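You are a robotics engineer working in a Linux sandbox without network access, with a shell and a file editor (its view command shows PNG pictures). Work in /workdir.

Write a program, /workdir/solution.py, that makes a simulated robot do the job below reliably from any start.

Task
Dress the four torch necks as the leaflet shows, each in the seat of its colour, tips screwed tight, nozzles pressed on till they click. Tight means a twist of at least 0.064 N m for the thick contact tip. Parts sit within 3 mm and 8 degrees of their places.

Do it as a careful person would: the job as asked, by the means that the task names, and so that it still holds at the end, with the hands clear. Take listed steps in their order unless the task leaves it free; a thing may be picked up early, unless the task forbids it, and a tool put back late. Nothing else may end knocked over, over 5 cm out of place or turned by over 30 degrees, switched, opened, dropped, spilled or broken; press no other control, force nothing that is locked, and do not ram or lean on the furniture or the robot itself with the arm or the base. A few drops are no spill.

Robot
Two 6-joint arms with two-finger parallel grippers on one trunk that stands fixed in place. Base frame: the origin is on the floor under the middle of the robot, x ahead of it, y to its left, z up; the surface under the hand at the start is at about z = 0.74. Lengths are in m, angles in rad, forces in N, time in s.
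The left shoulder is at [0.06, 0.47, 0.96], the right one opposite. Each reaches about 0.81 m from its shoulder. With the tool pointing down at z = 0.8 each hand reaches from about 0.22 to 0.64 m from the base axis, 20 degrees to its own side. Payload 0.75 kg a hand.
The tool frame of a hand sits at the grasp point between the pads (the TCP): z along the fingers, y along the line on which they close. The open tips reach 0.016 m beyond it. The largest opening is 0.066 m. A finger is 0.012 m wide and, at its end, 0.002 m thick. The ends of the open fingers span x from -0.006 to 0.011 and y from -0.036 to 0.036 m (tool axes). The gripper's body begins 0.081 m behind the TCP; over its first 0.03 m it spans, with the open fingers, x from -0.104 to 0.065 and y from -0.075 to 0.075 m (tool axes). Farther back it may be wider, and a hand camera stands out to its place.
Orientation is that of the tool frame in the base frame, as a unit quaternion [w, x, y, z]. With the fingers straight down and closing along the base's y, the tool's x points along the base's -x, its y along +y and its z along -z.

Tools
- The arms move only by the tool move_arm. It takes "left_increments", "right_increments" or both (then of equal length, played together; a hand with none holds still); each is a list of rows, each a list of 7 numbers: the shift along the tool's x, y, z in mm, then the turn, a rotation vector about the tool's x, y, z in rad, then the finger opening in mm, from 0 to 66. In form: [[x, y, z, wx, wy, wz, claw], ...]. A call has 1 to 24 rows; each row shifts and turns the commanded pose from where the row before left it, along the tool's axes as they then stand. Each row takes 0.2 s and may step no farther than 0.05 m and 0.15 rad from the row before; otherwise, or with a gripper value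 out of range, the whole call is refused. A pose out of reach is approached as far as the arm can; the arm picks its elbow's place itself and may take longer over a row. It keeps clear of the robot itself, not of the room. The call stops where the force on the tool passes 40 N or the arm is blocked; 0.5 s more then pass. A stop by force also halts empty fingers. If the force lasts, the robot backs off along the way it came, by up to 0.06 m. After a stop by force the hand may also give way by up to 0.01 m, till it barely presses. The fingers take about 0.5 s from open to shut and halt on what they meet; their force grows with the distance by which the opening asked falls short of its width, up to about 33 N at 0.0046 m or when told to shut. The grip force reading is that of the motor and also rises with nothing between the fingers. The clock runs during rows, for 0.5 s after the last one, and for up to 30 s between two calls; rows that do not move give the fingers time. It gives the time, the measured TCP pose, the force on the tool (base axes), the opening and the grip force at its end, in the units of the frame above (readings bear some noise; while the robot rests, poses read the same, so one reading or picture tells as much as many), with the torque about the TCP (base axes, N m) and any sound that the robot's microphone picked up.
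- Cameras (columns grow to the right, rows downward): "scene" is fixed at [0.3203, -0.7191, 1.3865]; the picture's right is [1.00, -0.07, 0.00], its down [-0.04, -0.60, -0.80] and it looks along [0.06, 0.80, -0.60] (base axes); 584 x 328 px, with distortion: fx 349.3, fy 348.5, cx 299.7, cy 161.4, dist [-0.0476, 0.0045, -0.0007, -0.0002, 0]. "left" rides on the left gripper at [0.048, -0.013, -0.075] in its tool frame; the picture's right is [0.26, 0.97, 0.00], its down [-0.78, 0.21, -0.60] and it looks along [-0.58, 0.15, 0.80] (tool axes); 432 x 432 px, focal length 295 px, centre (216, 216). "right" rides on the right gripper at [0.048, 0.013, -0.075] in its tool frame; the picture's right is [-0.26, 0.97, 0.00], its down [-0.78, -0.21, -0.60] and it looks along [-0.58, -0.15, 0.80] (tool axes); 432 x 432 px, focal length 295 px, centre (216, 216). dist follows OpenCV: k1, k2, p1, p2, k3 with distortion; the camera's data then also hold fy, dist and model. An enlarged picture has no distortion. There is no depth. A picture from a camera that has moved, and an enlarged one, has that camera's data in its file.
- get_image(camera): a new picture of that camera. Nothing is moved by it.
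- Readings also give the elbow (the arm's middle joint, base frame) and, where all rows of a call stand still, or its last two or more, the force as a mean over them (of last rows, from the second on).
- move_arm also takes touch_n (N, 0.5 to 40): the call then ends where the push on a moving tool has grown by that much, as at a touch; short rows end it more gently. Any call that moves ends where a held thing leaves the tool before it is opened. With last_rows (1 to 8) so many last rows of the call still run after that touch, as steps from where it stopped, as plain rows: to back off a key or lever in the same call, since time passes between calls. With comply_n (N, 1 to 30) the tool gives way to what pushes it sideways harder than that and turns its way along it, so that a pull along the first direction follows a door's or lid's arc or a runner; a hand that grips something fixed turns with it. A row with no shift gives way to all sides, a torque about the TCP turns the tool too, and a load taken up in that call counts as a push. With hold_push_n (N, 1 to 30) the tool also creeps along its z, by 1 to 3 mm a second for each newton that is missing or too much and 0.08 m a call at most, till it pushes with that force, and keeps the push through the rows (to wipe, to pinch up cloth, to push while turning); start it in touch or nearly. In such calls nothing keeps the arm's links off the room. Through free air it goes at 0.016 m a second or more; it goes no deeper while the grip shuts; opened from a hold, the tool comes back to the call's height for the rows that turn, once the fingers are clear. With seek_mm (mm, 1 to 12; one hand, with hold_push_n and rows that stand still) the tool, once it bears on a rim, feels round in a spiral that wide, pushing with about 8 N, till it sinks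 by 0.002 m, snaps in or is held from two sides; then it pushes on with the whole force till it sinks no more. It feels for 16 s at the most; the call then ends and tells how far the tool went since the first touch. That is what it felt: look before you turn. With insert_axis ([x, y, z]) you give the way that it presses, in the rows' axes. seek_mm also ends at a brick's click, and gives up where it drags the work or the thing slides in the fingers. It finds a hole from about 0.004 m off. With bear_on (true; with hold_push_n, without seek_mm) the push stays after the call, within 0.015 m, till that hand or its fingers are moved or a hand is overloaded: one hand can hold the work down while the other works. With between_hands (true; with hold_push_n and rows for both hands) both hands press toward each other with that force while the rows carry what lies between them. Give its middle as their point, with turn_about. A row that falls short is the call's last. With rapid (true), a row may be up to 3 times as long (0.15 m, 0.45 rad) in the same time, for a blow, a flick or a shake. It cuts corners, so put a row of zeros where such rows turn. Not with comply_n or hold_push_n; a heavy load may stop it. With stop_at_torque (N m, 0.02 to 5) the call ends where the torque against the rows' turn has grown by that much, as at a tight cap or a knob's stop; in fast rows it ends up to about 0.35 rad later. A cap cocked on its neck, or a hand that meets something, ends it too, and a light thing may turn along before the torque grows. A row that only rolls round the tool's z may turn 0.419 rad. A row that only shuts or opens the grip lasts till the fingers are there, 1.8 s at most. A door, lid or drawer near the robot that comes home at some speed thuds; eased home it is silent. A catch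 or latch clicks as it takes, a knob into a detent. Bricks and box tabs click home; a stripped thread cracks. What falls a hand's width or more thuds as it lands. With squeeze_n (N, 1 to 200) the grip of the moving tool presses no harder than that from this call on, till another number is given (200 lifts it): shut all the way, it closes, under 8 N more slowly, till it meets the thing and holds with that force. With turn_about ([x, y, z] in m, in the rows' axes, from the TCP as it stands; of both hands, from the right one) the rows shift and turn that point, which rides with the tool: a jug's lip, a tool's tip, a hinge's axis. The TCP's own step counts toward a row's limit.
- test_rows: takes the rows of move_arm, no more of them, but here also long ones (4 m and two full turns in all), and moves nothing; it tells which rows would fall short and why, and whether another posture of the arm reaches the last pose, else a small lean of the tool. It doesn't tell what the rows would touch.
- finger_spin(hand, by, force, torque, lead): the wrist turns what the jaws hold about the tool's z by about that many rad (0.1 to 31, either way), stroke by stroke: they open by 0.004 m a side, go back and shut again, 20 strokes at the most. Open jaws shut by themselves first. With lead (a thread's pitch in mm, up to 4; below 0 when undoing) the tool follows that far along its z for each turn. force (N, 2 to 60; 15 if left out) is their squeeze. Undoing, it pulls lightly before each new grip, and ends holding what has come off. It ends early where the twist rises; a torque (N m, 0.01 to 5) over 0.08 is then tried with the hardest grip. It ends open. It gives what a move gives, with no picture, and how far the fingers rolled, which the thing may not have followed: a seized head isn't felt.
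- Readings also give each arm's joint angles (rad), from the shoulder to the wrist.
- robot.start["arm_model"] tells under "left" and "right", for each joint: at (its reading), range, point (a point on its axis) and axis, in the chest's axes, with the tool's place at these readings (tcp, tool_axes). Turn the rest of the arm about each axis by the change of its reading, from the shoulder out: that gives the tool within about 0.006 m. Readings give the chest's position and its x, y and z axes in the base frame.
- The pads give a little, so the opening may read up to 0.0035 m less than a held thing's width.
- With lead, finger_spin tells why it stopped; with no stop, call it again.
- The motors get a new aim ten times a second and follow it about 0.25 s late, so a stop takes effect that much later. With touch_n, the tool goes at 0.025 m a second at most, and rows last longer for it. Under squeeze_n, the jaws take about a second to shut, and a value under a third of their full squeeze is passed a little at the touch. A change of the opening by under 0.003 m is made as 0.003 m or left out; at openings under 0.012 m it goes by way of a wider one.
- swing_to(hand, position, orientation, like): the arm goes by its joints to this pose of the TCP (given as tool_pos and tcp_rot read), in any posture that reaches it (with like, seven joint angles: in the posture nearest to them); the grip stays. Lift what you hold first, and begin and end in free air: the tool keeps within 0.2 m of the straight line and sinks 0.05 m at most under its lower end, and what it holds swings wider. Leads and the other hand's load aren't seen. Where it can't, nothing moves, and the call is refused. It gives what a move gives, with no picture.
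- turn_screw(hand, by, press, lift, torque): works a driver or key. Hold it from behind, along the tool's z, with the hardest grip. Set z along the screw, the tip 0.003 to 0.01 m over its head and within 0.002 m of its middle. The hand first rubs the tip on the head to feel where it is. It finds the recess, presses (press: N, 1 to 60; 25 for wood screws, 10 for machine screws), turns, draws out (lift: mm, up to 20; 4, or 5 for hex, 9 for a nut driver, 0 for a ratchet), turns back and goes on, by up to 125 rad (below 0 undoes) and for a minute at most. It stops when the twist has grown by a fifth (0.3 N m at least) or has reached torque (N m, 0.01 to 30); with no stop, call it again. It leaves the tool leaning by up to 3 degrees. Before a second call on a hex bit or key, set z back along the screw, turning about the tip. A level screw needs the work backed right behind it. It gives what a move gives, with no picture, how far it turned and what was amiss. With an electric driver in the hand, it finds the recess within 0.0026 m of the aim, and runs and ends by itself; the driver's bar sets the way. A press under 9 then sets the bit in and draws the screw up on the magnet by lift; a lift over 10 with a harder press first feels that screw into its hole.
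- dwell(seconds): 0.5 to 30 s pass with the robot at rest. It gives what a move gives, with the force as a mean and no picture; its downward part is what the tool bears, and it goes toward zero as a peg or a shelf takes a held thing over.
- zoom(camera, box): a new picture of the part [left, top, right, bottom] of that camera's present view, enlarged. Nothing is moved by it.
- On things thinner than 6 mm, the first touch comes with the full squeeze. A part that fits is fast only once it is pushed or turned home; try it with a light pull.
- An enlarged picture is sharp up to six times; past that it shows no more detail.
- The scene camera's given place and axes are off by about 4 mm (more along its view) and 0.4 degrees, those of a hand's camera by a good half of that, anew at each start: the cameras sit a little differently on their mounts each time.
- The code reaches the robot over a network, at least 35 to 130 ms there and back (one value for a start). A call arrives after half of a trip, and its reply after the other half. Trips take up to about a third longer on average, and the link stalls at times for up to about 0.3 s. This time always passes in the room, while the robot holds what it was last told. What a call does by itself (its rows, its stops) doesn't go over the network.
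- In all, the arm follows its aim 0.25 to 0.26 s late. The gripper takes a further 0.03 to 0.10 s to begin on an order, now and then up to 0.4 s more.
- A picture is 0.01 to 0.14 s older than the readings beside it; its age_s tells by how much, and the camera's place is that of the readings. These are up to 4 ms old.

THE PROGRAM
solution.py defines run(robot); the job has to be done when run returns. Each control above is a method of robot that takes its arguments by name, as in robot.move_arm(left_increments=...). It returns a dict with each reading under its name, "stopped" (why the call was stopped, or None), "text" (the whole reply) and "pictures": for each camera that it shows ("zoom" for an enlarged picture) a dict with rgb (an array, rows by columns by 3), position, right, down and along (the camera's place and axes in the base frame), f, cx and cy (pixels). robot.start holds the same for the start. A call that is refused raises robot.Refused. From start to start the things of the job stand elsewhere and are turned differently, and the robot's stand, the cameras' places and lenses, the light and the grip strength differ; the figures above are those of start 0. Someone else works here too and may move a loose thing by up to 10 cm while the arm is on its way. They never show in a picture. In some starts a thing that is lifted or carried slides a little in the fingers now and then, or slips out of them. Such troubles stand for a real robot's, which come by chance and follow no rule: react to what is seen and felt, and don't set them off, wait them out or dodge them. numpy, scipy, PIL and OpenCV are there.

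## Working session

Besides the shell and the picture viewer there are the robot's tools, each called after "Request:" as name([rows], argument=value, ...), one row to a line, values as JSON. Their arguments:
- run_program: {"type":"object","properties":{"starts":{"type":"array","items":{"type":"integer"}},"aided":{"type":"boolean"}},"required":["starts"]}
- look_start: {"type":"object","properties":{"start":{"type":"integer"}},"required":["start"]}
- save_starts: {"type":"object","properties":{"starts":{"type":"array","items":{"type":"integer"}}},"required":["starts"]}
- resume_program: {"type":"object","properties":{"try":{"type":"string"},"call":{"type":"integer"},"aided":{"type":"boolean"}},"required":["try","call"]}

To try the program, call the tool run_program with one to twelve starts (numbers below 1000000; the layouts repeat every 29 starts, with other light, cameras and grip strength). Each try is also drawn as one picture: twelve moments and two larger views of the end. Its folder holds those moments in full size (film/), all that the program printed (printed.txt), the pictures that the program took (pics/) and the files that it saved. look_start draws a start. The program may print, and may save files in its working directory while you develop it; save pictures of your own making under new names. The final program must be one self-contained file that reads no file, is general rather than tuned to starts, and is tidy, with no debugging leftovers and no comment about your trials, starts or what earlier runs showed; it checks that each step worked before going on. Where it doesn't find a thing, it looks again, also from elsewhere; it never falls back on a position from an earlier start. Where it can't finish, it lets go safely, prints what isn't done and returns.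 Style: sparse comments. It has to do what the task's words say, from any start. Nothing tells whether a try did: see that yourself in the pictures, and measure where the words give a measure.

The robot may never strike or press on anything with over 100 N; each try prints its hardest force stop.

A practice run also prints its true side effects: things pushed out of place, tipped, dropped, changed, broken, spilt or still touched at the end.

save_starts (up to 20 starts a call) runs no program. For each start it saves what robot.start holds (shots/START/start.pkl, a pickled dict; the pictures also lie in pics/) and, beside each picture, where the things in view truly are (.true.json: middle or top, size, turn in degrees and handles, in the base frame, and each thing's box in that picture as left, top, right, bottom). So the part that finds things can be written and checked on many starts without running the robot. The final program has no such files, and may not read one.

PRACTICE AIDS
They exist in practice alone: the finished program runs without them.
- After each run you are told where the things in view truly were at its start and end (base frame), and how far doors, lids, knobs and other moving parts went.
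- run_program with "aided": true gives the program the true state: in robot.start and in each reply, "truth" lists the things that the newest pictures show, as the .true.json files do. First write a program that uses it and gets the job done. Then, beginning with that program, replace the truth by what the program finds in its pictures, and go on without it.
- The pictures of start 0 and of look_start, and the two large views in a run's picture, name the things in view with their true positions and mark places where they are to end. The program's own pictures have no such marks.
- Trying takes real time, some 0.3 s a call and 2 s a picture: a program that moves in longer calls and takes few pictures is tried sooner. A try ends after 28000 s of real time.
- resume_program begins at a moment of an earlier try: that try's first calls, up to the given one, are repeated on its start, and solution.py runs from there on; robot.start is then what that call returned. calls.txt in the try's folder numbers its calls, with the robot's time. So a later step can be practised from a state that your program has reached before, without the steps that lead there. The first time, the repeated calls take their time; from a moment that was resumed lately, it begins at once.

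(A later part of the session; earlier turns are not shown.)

```bash
cd /workdir && cat src/plan.py
```

```text
def room(world, arm, q, opening=None, held=None, skip=(), floor=TABLE):
    """How much more room than needed the arm, and what it holds, has at each joint vector."""
    T = arm.model(q)
    P, keep = gripper_shell(arm.hand, arm.claw / 1e3 if opening is None else opening)
    keep = keep * (1 - 2 * world.daring)
    if held is not None:
        P, keep = np.vstack([P, apply(held.T, held.shape.shell)]), np.concatenate([keep, np.zeros(len(held.shape.shell))])
    elbow, wrist = (apply(arm.base(arm.errors), p) for p in chain(arm.hand, q)[:2])
    forearm = np.linspace(elbow, wrist, 7, axis=-2)
    return np.minimum((world.gaps(apply(T, P), skip, floor) - keep).min(-1), world.gaps(forearm, skip, within=0.08).min(-1) - 0.05)


def clear_of_trunk(hand, q):
    wrist, T = chain(hand, q)[1::2]
    P = np.concatenate([wrist[..., None, :], apply(T, [(-0.1, 0, -0.11), (0.06, 0, -0.08), (0, 0, 0)])], -2)
    beyond = np.maximum(apply(T, BALLS[:, :3])[..., ::2] - DECK_EDGE, 0)
    return (P[..., 0] > 0.17).all(-1) & (np.linalg.norm(beyond, axis=-1) > BALLS[:, 3]).all(-1)


def exits(arm, q):
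    """Postures a little away from q, higher or drawn back, the nearest first."""
    T, lifted = arm.model(q), [q - a * np.eye(6)[1] for a in (0, 0.1, 0.2, 0.35, 0.5)]
    moves = (0, 0.05), (0, 0.1), (0, 0.17), (0.04, 0), (0.04, 0.06), (0.05, 0.13), (0.1, 0.05), (0.1, 0.15)
    drawn = [arm.reach(shifted(backed(T, back), up * EZ), np.sign(q[4])) for back, up in moves]
    return sorted(lifted + [p for p in drawn if ease(p) > 0.1 and np.abs(p - q).max() < 1], key=lambda p: np.abs(p - q).sum())


def route(world, arm, start, goal, margin=0.012):
    """Joint vectors that lead the arm clear of everything to goal, or None. On the way it keeps above all loose parts.

    Where an end has less room than the margin, the room has to grow with the distance from it.
    """
    ends = np.array([start, goal])

    def room_at(q):
        return room(world, arm, q, held=arm.held, floor=TABLE + 0.025)
    tight = room_at(ends) - 0.001

    @functools.cache
    def clear(a, b, growth):
        path = between(arm.hand, a, b, 0.012, 0.09)
        away = [np.abs(offset(fk(arm.hand, q), fk(arm.hand, path)) * (1, 1, 1, 0.1, 0.1, 0.1)).sum(1) for q in ends]
        need = np.minimum(margin, np.min(tight[:, None] + growth * np.array(away), 0))
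        return all((room_at(path[k::4]) >= need[k::4]).all() for k in range(min(4, len(path))))

    pairs = sorted(itertools.product(exits(arm, start), exits(arm, goal)), key=lambda pair: np.abs(ends - pair).sum())
    for growth, raised, (p, q) in itertools.product((0.15, 0.06, 0.015), (0, 0.3, 0.6), pairs):
        middle = (p + q) / 2 - raised * np.eye(6)[1]
        # The wrist passes its straight posture with all other joints at rest.
        over = [np.where(np.arange(6) == 4, 0.3 * np.sign(end[4]), middle) for end in (p, q) if p[4] * q[4] < 0]
        stops = [tuple(s) for s in [start, p] + (over or [middle] * (raised > 0)) + [q, goal]]
        legs = list(zip(stops, stops[1:]))
        if all(clear(a, b, growth) for a, b in legs[-1:] + legs[:-1]):
            return [np.array(b) for a, b in legs if a != b] or [goal]
    return None


def widest(world, arm, poses, flip, openings, skip):
    """The widest of these openings that leaves the fingers room at all the poses."""
    q = arm.reach(np.array(poses), flip)
    return max(openings, key=lambda o: min(room(world, arm, q, o, None, skip, TABLE - 0.001).min(), 0.0015) + 1e-3 * o)


def viewpoints(arm, target, distances, slants):
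    """Joint vectors from which the camera has the target ahead of the fingertips, and the slant of each view."""
    distance, slant, side, spin, flip = combinations(distances, slants, np.arange(0, 6.28, 0.4), np.arange(0, 6.28, 0.4), (1, -1))
    R = aim(side, slant, spin)
    q = arm.reach(pose(R @ rx(-0.25), target - distance[:, None] * R[..., 2]) @ inv(arm.mount), flip)
    ok = ease(q) > 0.4
    ok[ok] = clear_of_trunk(arm.hand, q[ok])
    return q[ok], slant[ok]


def grasp(tilt, height, pad):
    """The tool's pose in a part's frame: leaned by tilt from straight down, with the point pad (x, z) on the part's axis."""
    R = aim(0, np.radians(tilt))
    return pose(R, height * EZ - R @ (pad[0], 0, pad[1]))


def upright_grasp(tilt, lowest):
    """A grasp of a short standing part, with the fingertips at a given height."""
    t = np.radians(tilt)
    return grasp(tilt, lowest + 0.004 * np.cos(t) + 0.006 * np.sin(t), (0.005, 0.012))


def lying_grasp(tilt, height, below):
    """A grasp of a lying part, with the fingertips a given way below its axis."""
    lean = np.radians(abs(90 - tilt))
    return grasp(tilt, height, (0.003, 0.016 - (below - 0.005 * np.sin(lean)) / np.cos(lean)))


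AZIMUTHS = np.arange(72) * np.pi / 36
FINGERTIP = np.array((0.0034, 0, 0.016))
GRASPS = {NECK: [grasp(tilt, height, (0.004, 0.008)) for tilt, height in ((25, 0.065), (38, 0.055), (50, 0.045), (62, 0.042))],
          RING: [upright_grasp(tilt, 0.002) for tilt in (20, 30, 40, 50)],
          DIFFUSER: [upright_grasp(tilt, 0.006) for tilt in (20, 30, 40, 50)] + [lying_grasp(tilt, 0.0105, 0.007) for tilt in (60, 80)],
          TIP: [lying_grasp(tilt, 0.019, 0.0045) for tilt in (55, 68, 80, 95, 110)],
          NOZZLE: [lying_grasp(tilt, 0.028, 0.011) for tilt in (55, 68, 80, 95, 110)]}
GRIPPED = {NECK: 0.0232, RING: 0.0283, DIFFUSER: 0.0188, TIP: 0.0108, NOZZLE: 0.0271}
# Heights of a part's lower end above the neck's: where it is just clear, where it starts to fit closely, where it rests.
LEVELS = {NECK: (FOOT, FOOT, 0), RING: (0.134, 0.112, 0.085), DIFFUSER: (0.134, 0.134, 0.112), TIP: (0.134, 0.134, 0.1255),
          NOZZLE: (0.16, 0.131, 0.095)}


def stances(world, arm, T, opening, skip, lifts=(0.04,)):
    """The cost (inf: unfit) of tool poses from which the hand is also to draw back and to rise, and the wrist's flip for each."""
    shape, T = T.shape[:-2], T.reshape(-1, 4, 4)
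    fingertips = apply(T, [p for side in (-1, 1) for p in finger_corners(opening, side, FINGER[:2])])
    costs, least = np.full((2, len(T)), np.inf), 0.08 - 0.07 * world.daring
    for cost, flip in zip(costs, (1, -1)):
        i = np.flatnonzero((ease(arm.reach(T, flip)) > least) & (fingertips[..., 2].min(-1) > TABLE + 0.0005))
        qs = np.array([arm.reach(P, flip) for P in [T[i], backed(T[i], 0.04)] + [shifted(T[i], h * EZ) for h in lifts]])
        easy, space = ease(qs).min(0), np.full(len(i), 0.009)
        ok = (easy > least) & clear_of_trunk(arm.hand, qs).all(0) & (np.ptp(qs, axis=0).max(-1) < 1)
        for q in qs:
            for k in np.array_split(np.flatnonzero(ok), ok.sum() // 300 + 1) if ok.any() else ():
                space[k] = np.minimum(space[k], room(world, arm, q[k], opening, None, skip, TABLE - 0.008))
            ok &= space > 0
        cost[i[ok]] = 0.2 / (easy[ok] + 0.08 - least) + 0.003 / (space[ok] + 0.001) + np.abs(qs[0, ok]) @ (0, 0, 0, 0.05, 0, 0.02) - 0.5
    return costs.min(0).reshape(shape), (1 - 2 * costs.argmin(0)).reshape(shape)


def direct_grasps(shape, P):
    """Tool poses [grasp, turn] at a part that rests at P, by the grasps with which it can be put in its place."""
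    turns = AZIMUTHS[::2] if abs(P[2, 2]) > 0.8 else np.array([0, -0.1, 0.1])
    return P @ pose(rz(turns)) @ np.array(GRASPS[shape])[:, None]


def taking_costs(world, arms, thing, P):
    """The cost [arm, grasp] of taking a part from the table, were it to rest at P."""
    T = direct_grasps(thing.shape, P)
    return np.array([stances(world, arm, T, 2 * thing.shape.radius + 0.007, [thing])[0].min(-1) for arm in arms])


def station_stances(world, arm, shape, station, grasps, azimuths=AZIMUTHS):
    """Stances [grasp, azimuth] at a part that is in its place on a station."""
    clear, _, rest = LEVELS[shape]
    T = station.T @ pose(rz(azimuths), rest * EZ) @ np.array(grasps)[:, None]
    skip = [t for t in world.stack(station) if t.shape is shape]
    return stances(world, arm, T, 2 * shape.radius + 0.009, skip, ((clear - rest) / 2, clear - rest + 0.015))


def loose_holds(thing):
    """Other ways to grip a part on the table: tool poses, their costs, the opening, the skew and the width that is gripped."""
    shape, r = thing.shape, thing.shape.posts[:, 0].max()
    yaw, width = np.arctan2(thing.T[1, 2], thing.T[0, 2]), GRIPPED[shape]

    def poses(headings, leans, sways, spots, depth):
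        heading, lean, sway, spot = combinations(headings, np.linspace(-1.14, 1.14, leans), sways, spots)
        R = ry(np.pi - lean)
        edge = np.column_stack([0.0034 + np.clip(0.0075 * lean, -0.003, 0.003), 0 * lean, np.full(len(lean), 0.016)])
        p = np.outer(depth / 2 * np.tan(lean), EX) - depth * EZ - (R @ edge[..., None])[..., 0]
        T = pose(rz(heading) @ rx(sway), apply(thing.T, np.outer(spot, EZ))) @ pose(R, p)
        return T, np.abs(sway) + 0.3 * np.abs(lean) + 20 * np.abs(spot - np.median(spots))
    if thing.upright:
        for depth in (0.003, 0.0045, 0.006):
            T, cost = poses(AZIMUTHS[::2], 49, (0, -0.15, 0.15), [shape.length], depth)
            yield T, cost + 200 * (0.006 - depth), 2 * r + 0.006, 0, width
        return
    spots = {TIP: (0.013, 0.018, 0.023), NOZZLE: (0.006, 0.015, 0.028, 0.04, 0.056), NECK: (0.045, 0.065)}.get(shape, [shape.length / 2])
    for skew in (0, -0.35, 0.35, -0.7, 0.7):
        T, cost = poses(yaw + skew + AZIMUTHS[::36], 25, (0, -0.15, 0.15, -0.3, 0.3), spots, max(0.0035, 0.45 * r))
        yield T, cost + 2 * skew ** 2, 2 * r / np.cos(skew) + 0.01 * abs(np.tan(skew)) + 0.006, skew, width
    if shape is TIP:
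        for skew in (0, -0.15, 0.15):
            T, cost = poses(yaw + skew + AZIMUTHS[18::36], 25, [0], [shape.length / 2], 0.0035)
            yield T, cost + 0.4 + 3 * abs(skew), shape.length + 0.008, skew, shape.length - 0.001


Hold = collections.namedtuple("Hold", "cost arm T flip opening skew width", defaults=(0, None))


def best_hold(world, arms, thing, noise=np.zeros):
    holds = []
    for T, extra, opening, skew, width in loose_holds(thing):
        for arm in arms:
            cost, flip = stances(world, arm, T, opening, [thing])
            k = (cost + extra + noise(len(T))).argmin()
            holds.append(Hold(cost[k] + extra[k], arm, T[k], flip[k], opening, skew, width))
    return min(holds, key=lambda h: h.cost + noise(1)[0])


def push_starts(thing, way, height):
    """Poses with the shut fingertips just behind a part, or within a ring, and a cost for each."""
    shape, across = thing.shape, abs(way @ thing.T[:3, 2]) < 0.5
    spots = (0, -0.22, 0.22, -0.44, 0.44) if across and not thing.upright else (0,)
    side, tilt, roll, spot = combinations(AZIMUTHS[::3], (0.15, 0.3, 0.45, 0.6, 0.72, 0.82, 0.92, 1.1), AZIMUTHS[::6], spots)
    R, fingers = aim(side, tilt, roll), np.vstack([FINGER_SHELL, FINGER_SHELL * (1, -1, 1)])
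    fingers = fingers[fingers[:, 2] > 0.01 - 3 * shape.radius]
    T = pose(R, apply(thing.T, np.outer((0.5 + spot) * shape.length, EZ)) - R @ FINGERTIP)
    T[:, 2, 3] += TABLE + height - apply(T, fingers)[..., 2].min(-1)
    if shape is RING:
        return T[tilt < 0.8], 0.4 + 0.4 * tilt[tilt < 0.8]
    near, far = np.zeros(len(T)), np.full(len(T), shape.length / 2 + 0.03)
    for _ in range(7):
        back = (near + far) / 2
        clear = shape.distance(apply(inv(thing.T) @ shifted(T, -np.outer(back, way)), fingers)).min(-1) > 0.001
        near, far = np.where(clear, near, back), np.where(clear, back, far)
    play = np.maximum(far - (shape.radius if across else shape.length / 2), 0.002)
    return shifted(T, -np.outer(far, way)), 100 * play + np.abs(spot) + 0.7 * height / shape.radius


def best_push(world, arms, thing, noise=np.zeros):
    """For a part that cannot be gripped: the hold from which and the pose to which to push it."""
    start, shell, options = thing.T, apply(thing.T, thing.shape.shell), []
    space, r = min(world.gaps(shell, [thing], 0).min() - 0.001, 0.002), thing.shape.radius

    @functools.cache
    def later(d):
        thing.T = shifted(start, np.array(d))
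        cost, reach = best_hold(world, arms, thing).cost, min(np.linalg.norm(thing.middle - arm.shoulder) for arm in arms)
        thing.T = start
        stuck = 10 + 30 * max(reach - 0.65, 0) - 60 * world.gaps(shell + d, [thing], 0).mean()
        return min(cost + 10 * np.linalg.norm(d), stuck) + noise(1)[0]
    yaws = AZIMUTHS[::6] if thing.upright else np.arctan2(start[1, 2], start[0, 2]) + AZIMUTHS[::18]
    for way in rz(yaws)[..., 0]:
        steps = np.outer((0.012, 0.025, 0.04, 0.06), way)
        steps = steps[np.cumprod(world.gaps(shell + steps[:, None], [thing], 0).min(1) > space) > 0]
        rolls = not thing.upright and abs(way @ start[:3, 2]) < 0.5
        for height in ((0.003, r, 1.5 * r, 1.85 * r) if rolls else (0.003,)) * bool(len(steps)):
            T, extra = push_starts(thing, way, height)
            for arm in arms:
                cost, flip = stances(world, arm, T, 0, [thing])
                for k in np.argsort(cost + extra + noise(len(T)))[:min(np.isfinite(cost).sum(), 24):4]:
                    ends = shifted(T[k], steps + 0.003 * way + (0.003 - height) * EZ)
                    free = np.cumprod(stances(world, arm, ends, 0, [thing])[0] < np.inf) > 0
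                    options += [(Hold(cost[k] + extra[k] + later(tuple(d)), arm, T[k], flip[k], 0), end) for end, d in zip(ends[free], steps)]
    return min(options, key=lambda o: o[0].cost, default=(Hold(np.inf, *[None] * 4), None))


def free_spots(world, shape, upright, arms):
    """Resting poses [spot, turn] with room around them, those within easy reach of the arms first."""
    xy = np.column_stack(combinations(*(np.arange(a + 0.045, b - 0.045, 0.02) for a, b in WORK_AREA.T + ((0.02, 0), (0, 0)))))
    X = np.column_stack([xy, np.full(len(xy), TABLE + 0.006)])
    spare = world.gaps(X, floor=0, within=0.1) - (shape.radius if upright else shape.length / 2) - 0.022
    strain = sum(np.abs(np.linalg.norm(xy - arm.shoulder[:2], axis=1) - 0.42) for arm in arms) - 3 * np.minimum(spare, 0.02)
    order = [i for i in np.argsort(strain) if spare[i] > 0]
    return [np.array([resting(shape, upright, xy[i], yaw) for yaw in AZIMUTHS[::4]]) for i in order]


def longest_arc(world, arm, station, G):
    """The longest smooth run of azimuths, clockwise, through which the hand can turn a contact tip."""
    azimuths, best = -np.arange(-72, 73) * np.pi / 36, (0, None, None)
    T = station.T @ pose(rz(azimuths), (LEVELS[TIP][2] + 0.002) * EZ) @ G
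    cost, flip = stances(world, arm, T, 0.026, [t for t in world.stack(station) if t.shape is TIP], (0.004,))
    q = arm.reach(T, flip)
    breaks = np.flatnonzero(~(np.abs(np.diff(q, axis=0)).max(1) < 0.3) | (cost[1:] > 0.9) | (cost[:-1] > 0.9))
    for run in np.split(np.arange(len(T)), breaks + 1):
        if len(run) > best[0]:
            best = len(run), azimuths[run], flip[run[0]]
    return best


class NeckRoutes:
    """A neck's foot fits its seat only two ways round, and an arm reaches a station only from some sides, if at all.

    So a neck may have to be set down in a free pocket or seat and taken anew. Turns count in steps of 5 degrees.
    """

    def __init__(self, world, arms):
        self.stations, scene, costs = world.pockets + world.seats, copy.copy(world), []
        for other in self.stations + [None]:
            scene.things = world.loose() + ([Thing(NECK, other.T, other)] if other else [])
            costs.append([[station_stances(scene, arm, NECK, s, GRASPS[NECK])[0] for s in self.stations] for arm in arms])
        self.beside = np.array(costs)

    def costs(self, goal, taken):
        """The cost of a stance [arm, station, grasp, azimuth], and those left for a neck that is held [arm, grasp, turn
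        in the hand] or that stands [station, turn]."""
        taken, goal = [self.stations.index(s) for s in taken], self.stations.index(goal)
        stance = 1 + self.beside[taken + [-1]].max(0)
        stance[:, taken] = np.inf
        azimuth, turn_ = np.ogrid[:72, :36]
        standing = np.full((8, 36), np.inf)
        for _ in range(5):
            standing[4:, 1:], standing[goal, 0] = np.inf, 0
            held = (stance[..., None] + standing[:, None, (azimuth + turn_) % 36]).min((1, 3))
            standing = (stance[..., None] + held[:, None, :, (turn_ - azimuth) % 36]).min((0, 2, 3))
            standing[4:] += 1.5
        standing[4:, 1:], standing[goal, 0] = np.inf, 0
        return stance, np.minimum(held, 99), standing

    def best_order(self, goals, seated):
        """The order in which to move the necks; goals maps where each stands to its seat."""
        @functools.cache
        def finish(done):
            options = []
            for start in goals.keys() - done:
                taken = seated + [goals[s] if s in done else s for s in goals if s is not start]
                stance, held, _ = self.costs(goals[start], taken)
                cost = min((stance[:, self.stations.index(start)].min(-1) + held.mean(-1)).min(), 99) + 99 * (goals[start] in taken)
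                later, order = finish(done | {start})
                options.append((cost + later, [start] + order))
            return min(options, key=lambda o: o[0], default=(0, []))
        return finish(frozenset())
```

```bash
cd /workdir && cat src/view.py src/shapes.py
```

```text
BRIGHT, DARK, COLOURED, ANY, WARM = range(5)


class View:
    """A picture with its lens; T is the camera's pose, blocked marks pixels that show the own fingers."""

    def __init__(self, pic, gain=None):
        raw = np.asarray(pic["rgb"], np.float32)
        self.gain = self.grey_gain(raw) if gain is None else gain
        self.rgb = raw * self.gain
        self.h, self.w = raw.shape[:2]
        self.f = np.array([pic["f"], pic.get("fy", pic["f"])], float)
        self.c = np.array([pic["cx"], pic["cy"]], float)
        self.dist = np.asarray(pic["dist"], float) if pic.get("dist") is not None else None
        axes = np.column_stack([pic["right"], pic["down"], pic["along"]])
        self.T = self.given = pose(Rotation.from_matrix(axes).as_matrix(), pic["position"])
        self.blocked = np.zeros((self.h, self.w), np.uint8)

    @staticmethod
    def grey_gain(raw):
        px = raw[::3, ::3].reshape(-1, 3)
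        px = px[(px.min(1) > 70) & (px.max(1) < 245) & (np.ptp(px, axis=1) < 0.25 * px.max(1))]
        if len(px) < 200:
            return np.ones(3, np.float32)
        return (1 / np.median(px / px.mean(1, keepdims=True), axis=0)).astype(np.float32)

    def project(self, X, T=None):
        T = self.T if T is None else T
        P = (np.asarray(X, float) - T[:3, 3]) @ T[:3, :3]
        xy = P[..., :2] / np.maximum(P[..., 2:], 1e-3)
        if self.dist is not None:
            k1, k2, p1, p2, k3 = self.dist
            x, y = np.clip(xy[..., 0], -2, 2), np.clip(xy[..., 1], -2, 2)
            r2 = x * x + y * y
            g = 1 + r2 * (k1 + r2 * (k2 + r2 * k3))
            xy = np.stack([x * g + 2 * p1 * x * y + p2 * (r2 + 2 * x * x),
                           y * g + p1 * (r2 + 2 * y * y) + 2 * p2 * x * y], -1)
        return xy * self.f + self.c

    def rays(self, uv):
        uv = np.asarray(uv, float)
        xy = (uv - self.c) / self.f
        if self.dist is not None:
            xy = cv2.undistortPoints(xy.reshape(-1, 1, 2), np.eye(3), self.dist).reshape(uv.shape)
        return np.concatenate([xy, np.ones_like(xy[..., :1])], -1) @ self.T[:3, :3].T

    def on_plane(self, uv, z):
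        d = self.rays(uv)
        return self.T[:3, 3] + d * (z - self.T[2, 3]) / np.minimum(d[..., 2:], -1e-3)

    def depth(self, X):
        return (np.asarray(X) - self.T[:3, 3]) @ self.T[:3, 2]

    def sample(self, img, uv, border=cv2.BORDER_REPLICATE):
        m = np.clip(uv - 0.5, -1e4, 1e4).astype(np.float32).reshape(len(uv), -1, 2)
        out = cv2.remap(img, m, None, cv2.INTER_LINEAR, borderMode=border)
        return out.reshape(uv.shape[:-1] + img.shape[2:])

    def covered(self, solids):
        """Marks the blocked pixels and those that show one of these convex solids."""
        mask = self.blocked.copy()
        for X in solids:
            X = np.vstack([X, np.linspace(X, X.mean(0), 4).reshape(-1, 3)])
            X = X[self.depth(X) > 0.004]
            if len(X) > 2:
                hull = cv2.convexHull(np.clip(self.project(X), -2e4, 2e4).astype(np.int32))
                cv2.fillConvexPoly(mask, hull, 1)
                cv2.polylines(mask, [hull], True, 1, int(self.f[0] / 60) + 1)
        return mask

    def free(self, uv, masked=True):
        u, v = uv[..., 0], uv[..., 1]
        inside = (u > 2) & (v > 2) & (u < self.w - 2) & (v < self.h - 2)
        if not masked:
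            return inside
        return inside & (self.blocked[np.clip(v, 0, self.h - 1).astype(int), np.clip(u, 0, self.w - 1).astype(int)] == 0)

    def find_edges(self, E, reach, T=None, masked=True):
        """Looks across each model edge point for the picture's edge: indices, places, normals."""
        X, tangent, out, kind = E[:, :3], E[:, 3:6], E[:, 6:9], E[:, 9]
        uv = self.project(X, T)
        along = self.project(X + 1e-4 * tangent, T) - uv
        along /= np.linalg.norm(along, axis=1, keepdims=True) + 1e-12
        normal = np.column_stack([along[:, 1], -along[:, 0]])
        normal *= np.where(((self.project(X + 1e-4 * out, T) - uv) * normal).sum(1) < 0, -1, 1)[:, None]
        idx = np.flatnonzero(self.free(uv, masked))
        if not len(idx):
            return idx, np.zeros((0, 2)), np.zeros((0, 2))
        uv, along, normal, kind = uv[idx], along[idx], normal[idx], kind[idx, None]
        s = np.arange(-np.ceil(reach) - 2.5, np.ceil(reach) + 2.6, 0.5)
        grid = (uv[:, None, None] + s[None, :, None, None] * normal[:, None, None]
                + np.array([-1.2, 0, 1.2])[None, None, :, None] * along[:, None, None])
        p = self.sample(self.rgb, grid).mean(2)
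        p = np.concatenate([p, np.ptp(p, axis=2, keepdims=True)], 2)
        g = (p[:, :-4] + p[:, 1:-3] - p[:, 3:-1] - p[:, 4:]) / 3
        s = s[2:-2]
        lum, change = g[..., :3].mean(2), np.sqrt((g[..., :3] ** 2).mean(2))
        g = np.select([kind == BRIGHT, kind == DARK, kind == COLOURED, kind == WARM],
                      [lum, -lum, g[..., 3], np.maximum(g[..., 0] - g[..., 2], 0) + 0.3 * change], change)
        peak = (g[:, 1:-1] >= g[:, :-2]) & (g[:, 1:-1] > g[:, 2:])
        score = peak * np.sqrt(np.maximum(g[:, 1:-1], 0)) * np.exp(-0.5 * (s[1:-1] / reach) ** 2)
        k = score.argmax(1) + 1
        rows = np.arange(len(k))
        a, b, c = g[rows, k - 1], g[rows, k], g[rows, k + 1]
        found = uv + (s[k] + 0.25 * (a - c) / np.minimum(a - 2 * b + c, -1e-6))[:, None] * normal
        ok = (score.max(1) > 0) & (b > 3.5) & self.free(found, masked)
        return idx[ok], found[ok], normal[ok]


def edge_rows(X, tangent, out, kind):
    E = np.empty((len(X), 10))
    E[:, :3], E[:, 3:6], E[:, 6:9], E[:, 9] = X, tangent, out, kind
    return E


def moved(T, E):
    R = T[:3, :3].T
    return np.column_stack([apply(T, E[:, :3]), E[:, 3:6] @ R, E[:, 6:9] @ R, E[:, 9]])


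def line_edge(a, b, out, kind, n):
    a, b = np.asarray(a, float), np.asarray(b, float)
    return edge_rows(a + np.outer((np.arange(n) + 0.8) / (n + 0.6), b - a), unit(b - a), out, kind)


def circle_edge(centre, r, kind, n, way=1):
    a = (np.arange(n) + 0.5) * 2 * np.pi / n
    e = np.column_stack([np.cos(a), np.sin(a), 0 * a])
    return edge_rows(centre + r * e, np.cross(EZ, e), way * e, kind)


def rect_edge(centre, hx, hy, kind, nx, ny):
    c = np.asarray(centre, float)
    return np.vstack([line_edge(c + (s * hx, -hy, 0), c + (s * hx, hy, 0), s * EX, kind, ny) for s in (-1, 1)]
                     + [line_edge(c + (-hx, s * hy, 0), c + (hx, s * hy, 0), s * EY, kind, nx) for s in (-1, 1)])


def box_outline(lo, hi, eye, kind, counts, foot=True):
    """The outline of an axis-parallel box as seen from eye."""
    ends, out = np.array([lo, hi], float), []
    facing = np.array([eye < ends[0], eye > ends[1]])
    for k in range(3):
        i, j = (k + 1) % 3, (k + 2) % 3
        for si in (0, 1):
            for sj in (0, 1):
                if facing[si, i] != facing[sj, j]:
                    a, b, n = np.zeros(3), np.zeros(3), np.zeros(3)
                    a[[i, j, k]] = ends[si, i], ends[sj, j], ends[0, k]
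                    b[[i, j, k]] = ends[si, i], ends[sj, j], ends[1, k]
                    n[[i, j]] = 2 * si - 1, 2 * sj - 1
                    if foot or n[2] >= 0:
                        out.append(line_edge(a, b, n, kind, counts[k]))
    return np.vstack(out) if out else np.zeros((0, 10))


def behind_box(X, eye, lo, hi):
    d = X - eye
    d = np.where(np.abs(d) < 1e-9, 1e-9, d)
    t = np.sort(np.stack([(np.add(lo, 5e-4) - eye) / d, (np.subtract(hi, 5e-4) - eye) / d]), axis=0)
    return np.maximum(t[0].max(-1), 0) < np.minimum(t[1].min(-1), 1)


def behind_post(X, eye, xy, r, z0, z1):
    d = X - eye
    dz = np.where(np.abs(d[..., 2]) < 1e-9, 1e-9, d[..., 2])
    ta, tb = (z0 - eye[2]) / dz, (z1 - eye[2]) / dz
    lo, hi = np.maximum(np.minimum(ta, tb), 0), np.minimum(np.maximum(ta, tb), 1)
    e = np.asarray(xy) - eye[:2]
    t = np.clip(d[..., :2] @ e / np.maximum((d[..., :2] ** 2).sum(-1), 1e-12), lo, np.maximum(lo, hi))
    return (lo < hi) & (np.linalg.norm(t[..., None] * d[..., :2] - e, axis=-1) < r)


def solve(residuals, x, sigma, x0, scale, steps=4, plain=False):
    """Robust Gauss-Newton with a Gaussian prior; gives x, the residuals and the information."""
    x, sigma = np.array(x, float), np.asarray(sigma, float)
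    for _ in range(steps):
        r = residuals(x)
        J = np.column_stack([(residuals(x + 1e-6 * e) - r) / 1e-6 for e in np.eye(len(x))])
        w = np.ones(len(r)) / scale ** 2 / (1 if plain else (1 + (r / scale) ** 2) ** 2)
        H = J.T @ (J * w[:, None])
        x -= np.linalg.solve(H + np.diag(sigma ** -2), J.T @ (w * r) + (x - x0) / sigma ** 2)
    return x, residuals(x), H


# The world frame has the base's heights, its origin under the middle of the rail and y along the rail.
TABLE = 0.74
RAIL_TOP = 0.7715
RAIL = np.array([(-0.035, -0.145, TABLE), (0.035, 0.145, RAIL_TOP)])
TIP_REST = np.array([(-0.1289, -0.0949, TABLE), (-0.1011, 0.0949, 0.7516)])
HOLDER = np.array([(-0.1997, 0.2176, TABLE), (0.0797, 0.2725, 0.7628)])
RAIL_LUGS = np.array([(-0.012, -0.167, TABLE), (0.012, 0.167, 0.749)])
NEIGHBOURS = [np.array([(-0.3, -1, TABLE), (0.6, -0.44, 0.88)]), np.array([(-0.3, 0.46, TABLE), (0.6, 1, 0.85)])]
WORK_AREA = np.array([(-0.279, -0.357), (0.29, 0.42)])
LEAFLET_WIDTH = 0.42
POCKETS = np.array([(0.07 * i - 0.165, 0.245, 0.7436) for i in range(4)])
SEATS = np.array([(0, 0.072 * (1.5 - i), RAIL_TOP) for i in range(4)])
LABELS = SEATS + (-0.0254, 0, 0.0006)
FOOT = 0.0197


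def fixture_edges(eye):
    E = [box_outline(*TIP_REST, eye, COLOURED, (6, 24, 3)), box_outline(*HOLDER, eye, DARK, (24, 6, 3), False),
         rect_edge((0, 0, RAIL_TOP), *RAIL[1, :2], ANY, 8, 20)]
    for i in range(4):
        E += [rect_edge(LABELS[i], 0.0076, 0.0201, DARK, 3, 7), rect_edge(LABELS[i], 0.0057, 0.0182, BRIGHT, 3, 7),
              rect_edge(SEATS[i], 0.0075, 0.0097, DARK, 4, 4),
              circle_edge(np.array((-0.115, 0.048 * (1.5 - i), TIP_REST[1, 2])), 0.004, DARK, 10)]
    return np.vstack(E)


class Shape:
    """A body of revolution about z, with the origin at its lower end. Sizes are given in mm.

    profile: corners (r, z, look of the face that follows), round the section with the body on the left;
    posts: cylinders (r, z0, z1) that enclose it; marks: circles (r, z, outward r, outward z, look) on its faces.
    """

    def __init__(self, name, profile, posts, marks=()):
        self.name = name
        self.corners = 1e-3 * np.array([p[:2] for p in profile], float)
        self.looks = [p[2] for p in profile]
        self.posts = 1e-3 * np.array(posts, float)
        self.marks = marks
        self.radius, self.length = self.corners.max(0)
        d = np.roll(self.corners, -1, 0) - self.corners
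        self.normals = np.column_stack([d[:, 1], -d[:, 0]]) / np.linalg.norm(d, axis=1)[:, None]
        section = np.zeros((int(self.length * 1e4) + 12, int(self.radius * 1e4) + 12), np.uint8)
        cv2.fillPoly(section, [np.round(self.corners * 1e4 + (0, 5)).astype(np.int32)], 1)
        self.section = cv2.erode(section, np.ones((5, 5), np.uint8))
        self.shell = np.vstack([circle_edge(z * EZ, r, 0, 12)[:, :3] for r, z0, z1 in self.posts
                                for z in np.linspace(z0, z1, int((z1 - z0) / 0.009) + 2)])

    def distance(self, P):
        rho, z = np.hypot(P[..., 0], P[..., 1]), P[..., 2]
        out = np.inf
        for r, z0, z1 in self.posts:
            a, b = rho - r, np.maximum(z0 - z, z - z1)
            out = np.minimum(out, np.hypot(np.maximum(a, 0), np.maximum(b, 0)) + np.minimum(np.maximum(a, b), 0))
        return out

    def covers(self, T, X, eye):
        P, e = apply(inv(T), X), apply(inv(T), eye)
        return np.any([behind_post(P, e, (0, 0), r + 0.0006, z0, z1) for r, z0, z1 in self.posts], 0)

    def hides(self, X, eye):
        d = eye - X
        steps = np.arange(0.001, np.hypot(self.length, 2 * self.radius), 0.001)
        P = X[:, None] + steps[:, None] * (d / np.linalg.norm(d, axis=1)[:, None])[:, None]
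        rows = np.clip(P[..., 2] * 1e4 + 5, 0, len(self.section) - 1).astype(int)
        cols = np.minimum(np.hypot(P[..., 0], P[..., 1]) * 1e4, self.section.shape[1] - 1).astype(int)
        return self.section[rows, cols].any(1)

    def edges(self, eye, pitch):
        """The outline and the marks as seen from eye, in the body's frame."""
        E, far, side = [np.zeros((0, 10))], max(np.hypot(eye[0], eye[1]), 1e-6), np.arctan2(eye[1], eye[0])

        def ring(r, z, out, look):
            C = circle_edge(z * EZ, r, look, max(8, int(2 * np.pi * r / pitch)))
            radial = C[:, 6:9].copy()
            C[:, 6:9] = out[0] * radial + out[1] * EZ
            return C, lambda n: ((n[0] * radial + n[1] * EZ) * (eye - C[:, :3])).sum(1) > 0

        for k, ((r, z), n, look) in enumerate(zip(self.corners, self.normals, self.looks)):
            (r1, z1), before = self.corners[(k + 1) % len(self.corners)], self.normals[k - 1]
            if look is not None and n[0] > 0.5 and z1 - z > 0.003:
                c = (r - (eye[2] - z) * n[1] / n[0]) / far
                for a in (side - np.arccos(c), side + np.arccos(c)) if abs(c) < 0.97 else ():
                    e = rz(a)[:, 0]
                    E.append(line_edge(r * e + z * EZ, r1 * e + z1 * EZ, e, look, int((z1 - z) / pitch) + 1))
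            if look is not None and r > 0.002 and before[0] * n[1] - before[1] * n[0] > 0.3:
                C, facing = ring(r, z, before + n, look)
                E.append(C[facing(before) != facing(n)])
        for r, z, dr, dz, look in self.marks:
            C, facing = ring(1e-3 * r, 1e-3 * z, (dr, dz), look)
            E.append(C[facing((abs(dz), abs(dr)))])
        E = np.vstack(E)
        return E[~self.hides(E[:, :3], eye)]


NECK = Shape("neck", [(0, 0, None), (7, 0, None), (7, 19.9, None), (14, 19.9, ANY), (14, 26.9, ANY), (12, 29, ANY),
                      (12, 79, None), (14, 79, ANY), (14, 85, ANY), (10.5, 85, WARM), (10.5, 110.5, WARM),
                      (9, 112, WARM), (6.72, 112, WARM), (6.72, 133, WARM), (5.7, 134, WARM), (0, 134, None)],
             [(11, 0, 20), (14, 20, 28), (12, 28, 79), (14, 79, 85), (10.5, 85, 112), (6.8, 112, 134)],
             [(10.5, 85.1, 0, -1, WARM), (5.7, 134, 1, 0, ANY), (4.8, 134, -1, 0, ANY), (14, 26.9, 1, 0, ANY),
              (12, 29.1, 0, -1, COLOURED)])
RING = Shape("ring", [(11.8, 0, WARM), (14.5, 0, WARM), (15, 0.5, WARM), (15, 9.5, WARM), (14.5, 10, WARM),
                      (11.8, 10, None), (11, 9.2, WARM), (11, 0.8, WARM)], [(15, 0, 10)])
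DIFFUSER = Shape("diffuser", [(8, 0, ANY), (9.7, 0, ANY), (10.1, 0.4, ANY), (10.1, 18.7, BRIGHT), (9.7, 19.1, BRIGHT),
                              (8, 19.1, None), (7.2, 18.3, BRIGHT), (7.2, 0.8, None)], [(10.1, 0, 19)],
                 [(10.1, 18.75, 1, 0, BRIGHT), (7.4, 18.5, -1, 0, BRIGHT)])
TIP = Shape("tip", [(0, 0, None), (3.15, 0, WARM), (4, 1.6, None), (3.7, 2.2, WARM), (3.7, 8.5, None), (6, 8.5, WARM),
                    (6, 26.7, WARM), (3.5, 34.5, WARM), (0, 34.5, None)], [(4, 0, 8.5), (6, 8.5, 28), (5, 28, 34.5)])
NOZZLE = Shape("nozzle", [(11.7, 0, None), (14, 0, ANY), (14, 46, WARM), (10, 67, WARM), (7.5, 67, None), (10.9, 46, None),
                          (10.9, 0.8, None)], [(14, 0, 52), (12.4, 52, 67)], [(14, 46, 0, -1, WARM)])


# A finger's cross-sections in the tool frame: z, the range of x, the range of y beyond half the opening.
FINGER = 1e-3 * np.array([(16, -1.6, 8.4, 0, 2.2), (-20, -14, 17, 3.4, 18.5), (-38, -25, 27, 5.2, 27), (-52, -29, 30, 6.5, 28),
                          (-70, -21, 21, 7, 28)])
# Boxes of the right gripper's body: slide, camera, bracket, wrist.
BODY = 1e-3 * np.array([[(-25, -76, -100), (25, 76, -70)], [(25, 0, -92), (62, 27, -68)],
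                        [(-105, -26, -130), (-25, 26, -81)], [(-36, -32, -215), (28, 32, -100)]])
# Balls round the gripper (centre, radius) that are to stay off the front edge (x, z) of the robot's deck.
BALLS = 1e-3 * np.array([(0, -27, -88, 89), (0, 27, -88, 89), (0, -33, -31, 67), (0, 33, -31, 67), (-94, 0, -123, 63)])
DECK_EDGE = (0.146, 0.823)


def finger_corners(opening, side, sections=FINGER):
    return np.array([(x, side * (opening / 2 + y), z) for z, x0, x1, y0, y1 in sections for x in (x0, x1) for y in (y0, y1)])


def finger_edges(opening):
    E = []
    for s in (-1, 1):
        a, b, c, d, e = 1e-3 * np.array([(8, 0, 16.1), (-1.2, 0, 16.1), (-21.1, 5.4, -40), (8.9, 3.4, 14), (16, 17.5, -20)]) \
            * (1, s, 1) + (0, s * opening / 2, 0)
        E += [line_edge(a, b, (0, -s, 1), DARK, 8), line_edge(b, c, (-1, -s, 0), DARK, 24),
              line_edge(d, e, (1, 0.3 * s, 0.5), DARK, 18)]
    return np.vstack(E)


def grid(*ranges):
    """Points on the faces of a box, given as (from, to, largest step) for each axis."""
    axes = [np.linspace(a, b, int(np.ceil(abs(b - a) / step)) + 1) for a, b, step in ranges]
    P = np.stack(np.meshgrid(*axes, indexing="ij"), -1)
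    skin = np.ones(P.shape[:3], bool)
    skin[1:-1, 1:-1, 1:-1] = False
    return P[skin]


def finger_shell():
    P = []
    for z in 1e-3 * np.array([16, 13, 9, 5, 0, -6, -13, -20, -28, -36, -44, -52, -61]):
        x0, x1, y0, y1 = (np.interp(-z, -FINGER[:, 0], FINGER[:, k]) for k in (1, 2, 3, 4))
        x0, x1 = min(x0, -0.004), max(x1, 0.011)
        step = 0.0052 if z > -0.001 else 0.011
        xs, ys = np.linspace(x0, x1, int((x1 - x0) / step) + 2), np.linspace(y0, y1, int((y1 - y0) / step) + 2)
        P += [(x, y, z) for x in xs for y in ys if x in (x0, x1) or y in (y0, y1)]
    return np.array(P)


FINGER_SHELL = finger_shell()
FINGER_PLANES = ConvexHull(finger_corners(0, 1)).equations
BODY_SHELL = np.vstack([grid(*[(a, b, 0.024 if lo[2] < -0.2 else 0.014) for a, b in zip(lo, hi)]) for lo, hi in BODY])


def gripper_shell(hand, opening):
    """Points on the gripper in the tool frame, and the room that each is to keep."""
    finger = FINGER_SHELL + opening / 2 * EY
    P = np.vstack([finger, finger * (1, -1, 1), BODY_SHELL * (1, 1 if hand == "right" else -1, 1)])
    return P, np.clip(0.03 * (0.016 - P[:, 2]), 0, 0.003)


def behind_fingers(X, eye, opening, margin=0.0006):
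    hidden = np.zeros(len(X), bool)
    for side in (-1, 1):
        a, b = (P * (1, side, 1) - opening / 2 * EY for P in (eye, X))
        start = FINGER_PLANES[:, :3] @ a + FINGER_PLANES[:, 3] - margin
        slope = (b - a) @ FINGER_PLANES[:, :3].T
        t = -start / np.where(np.abs(slope) < 1e-12, 1e-12, slope)
        hidden |= np.where(slope < 0, t, 0).max(1) < np.where(slope >= 0, t, 1).min(1)
    return hidden
```

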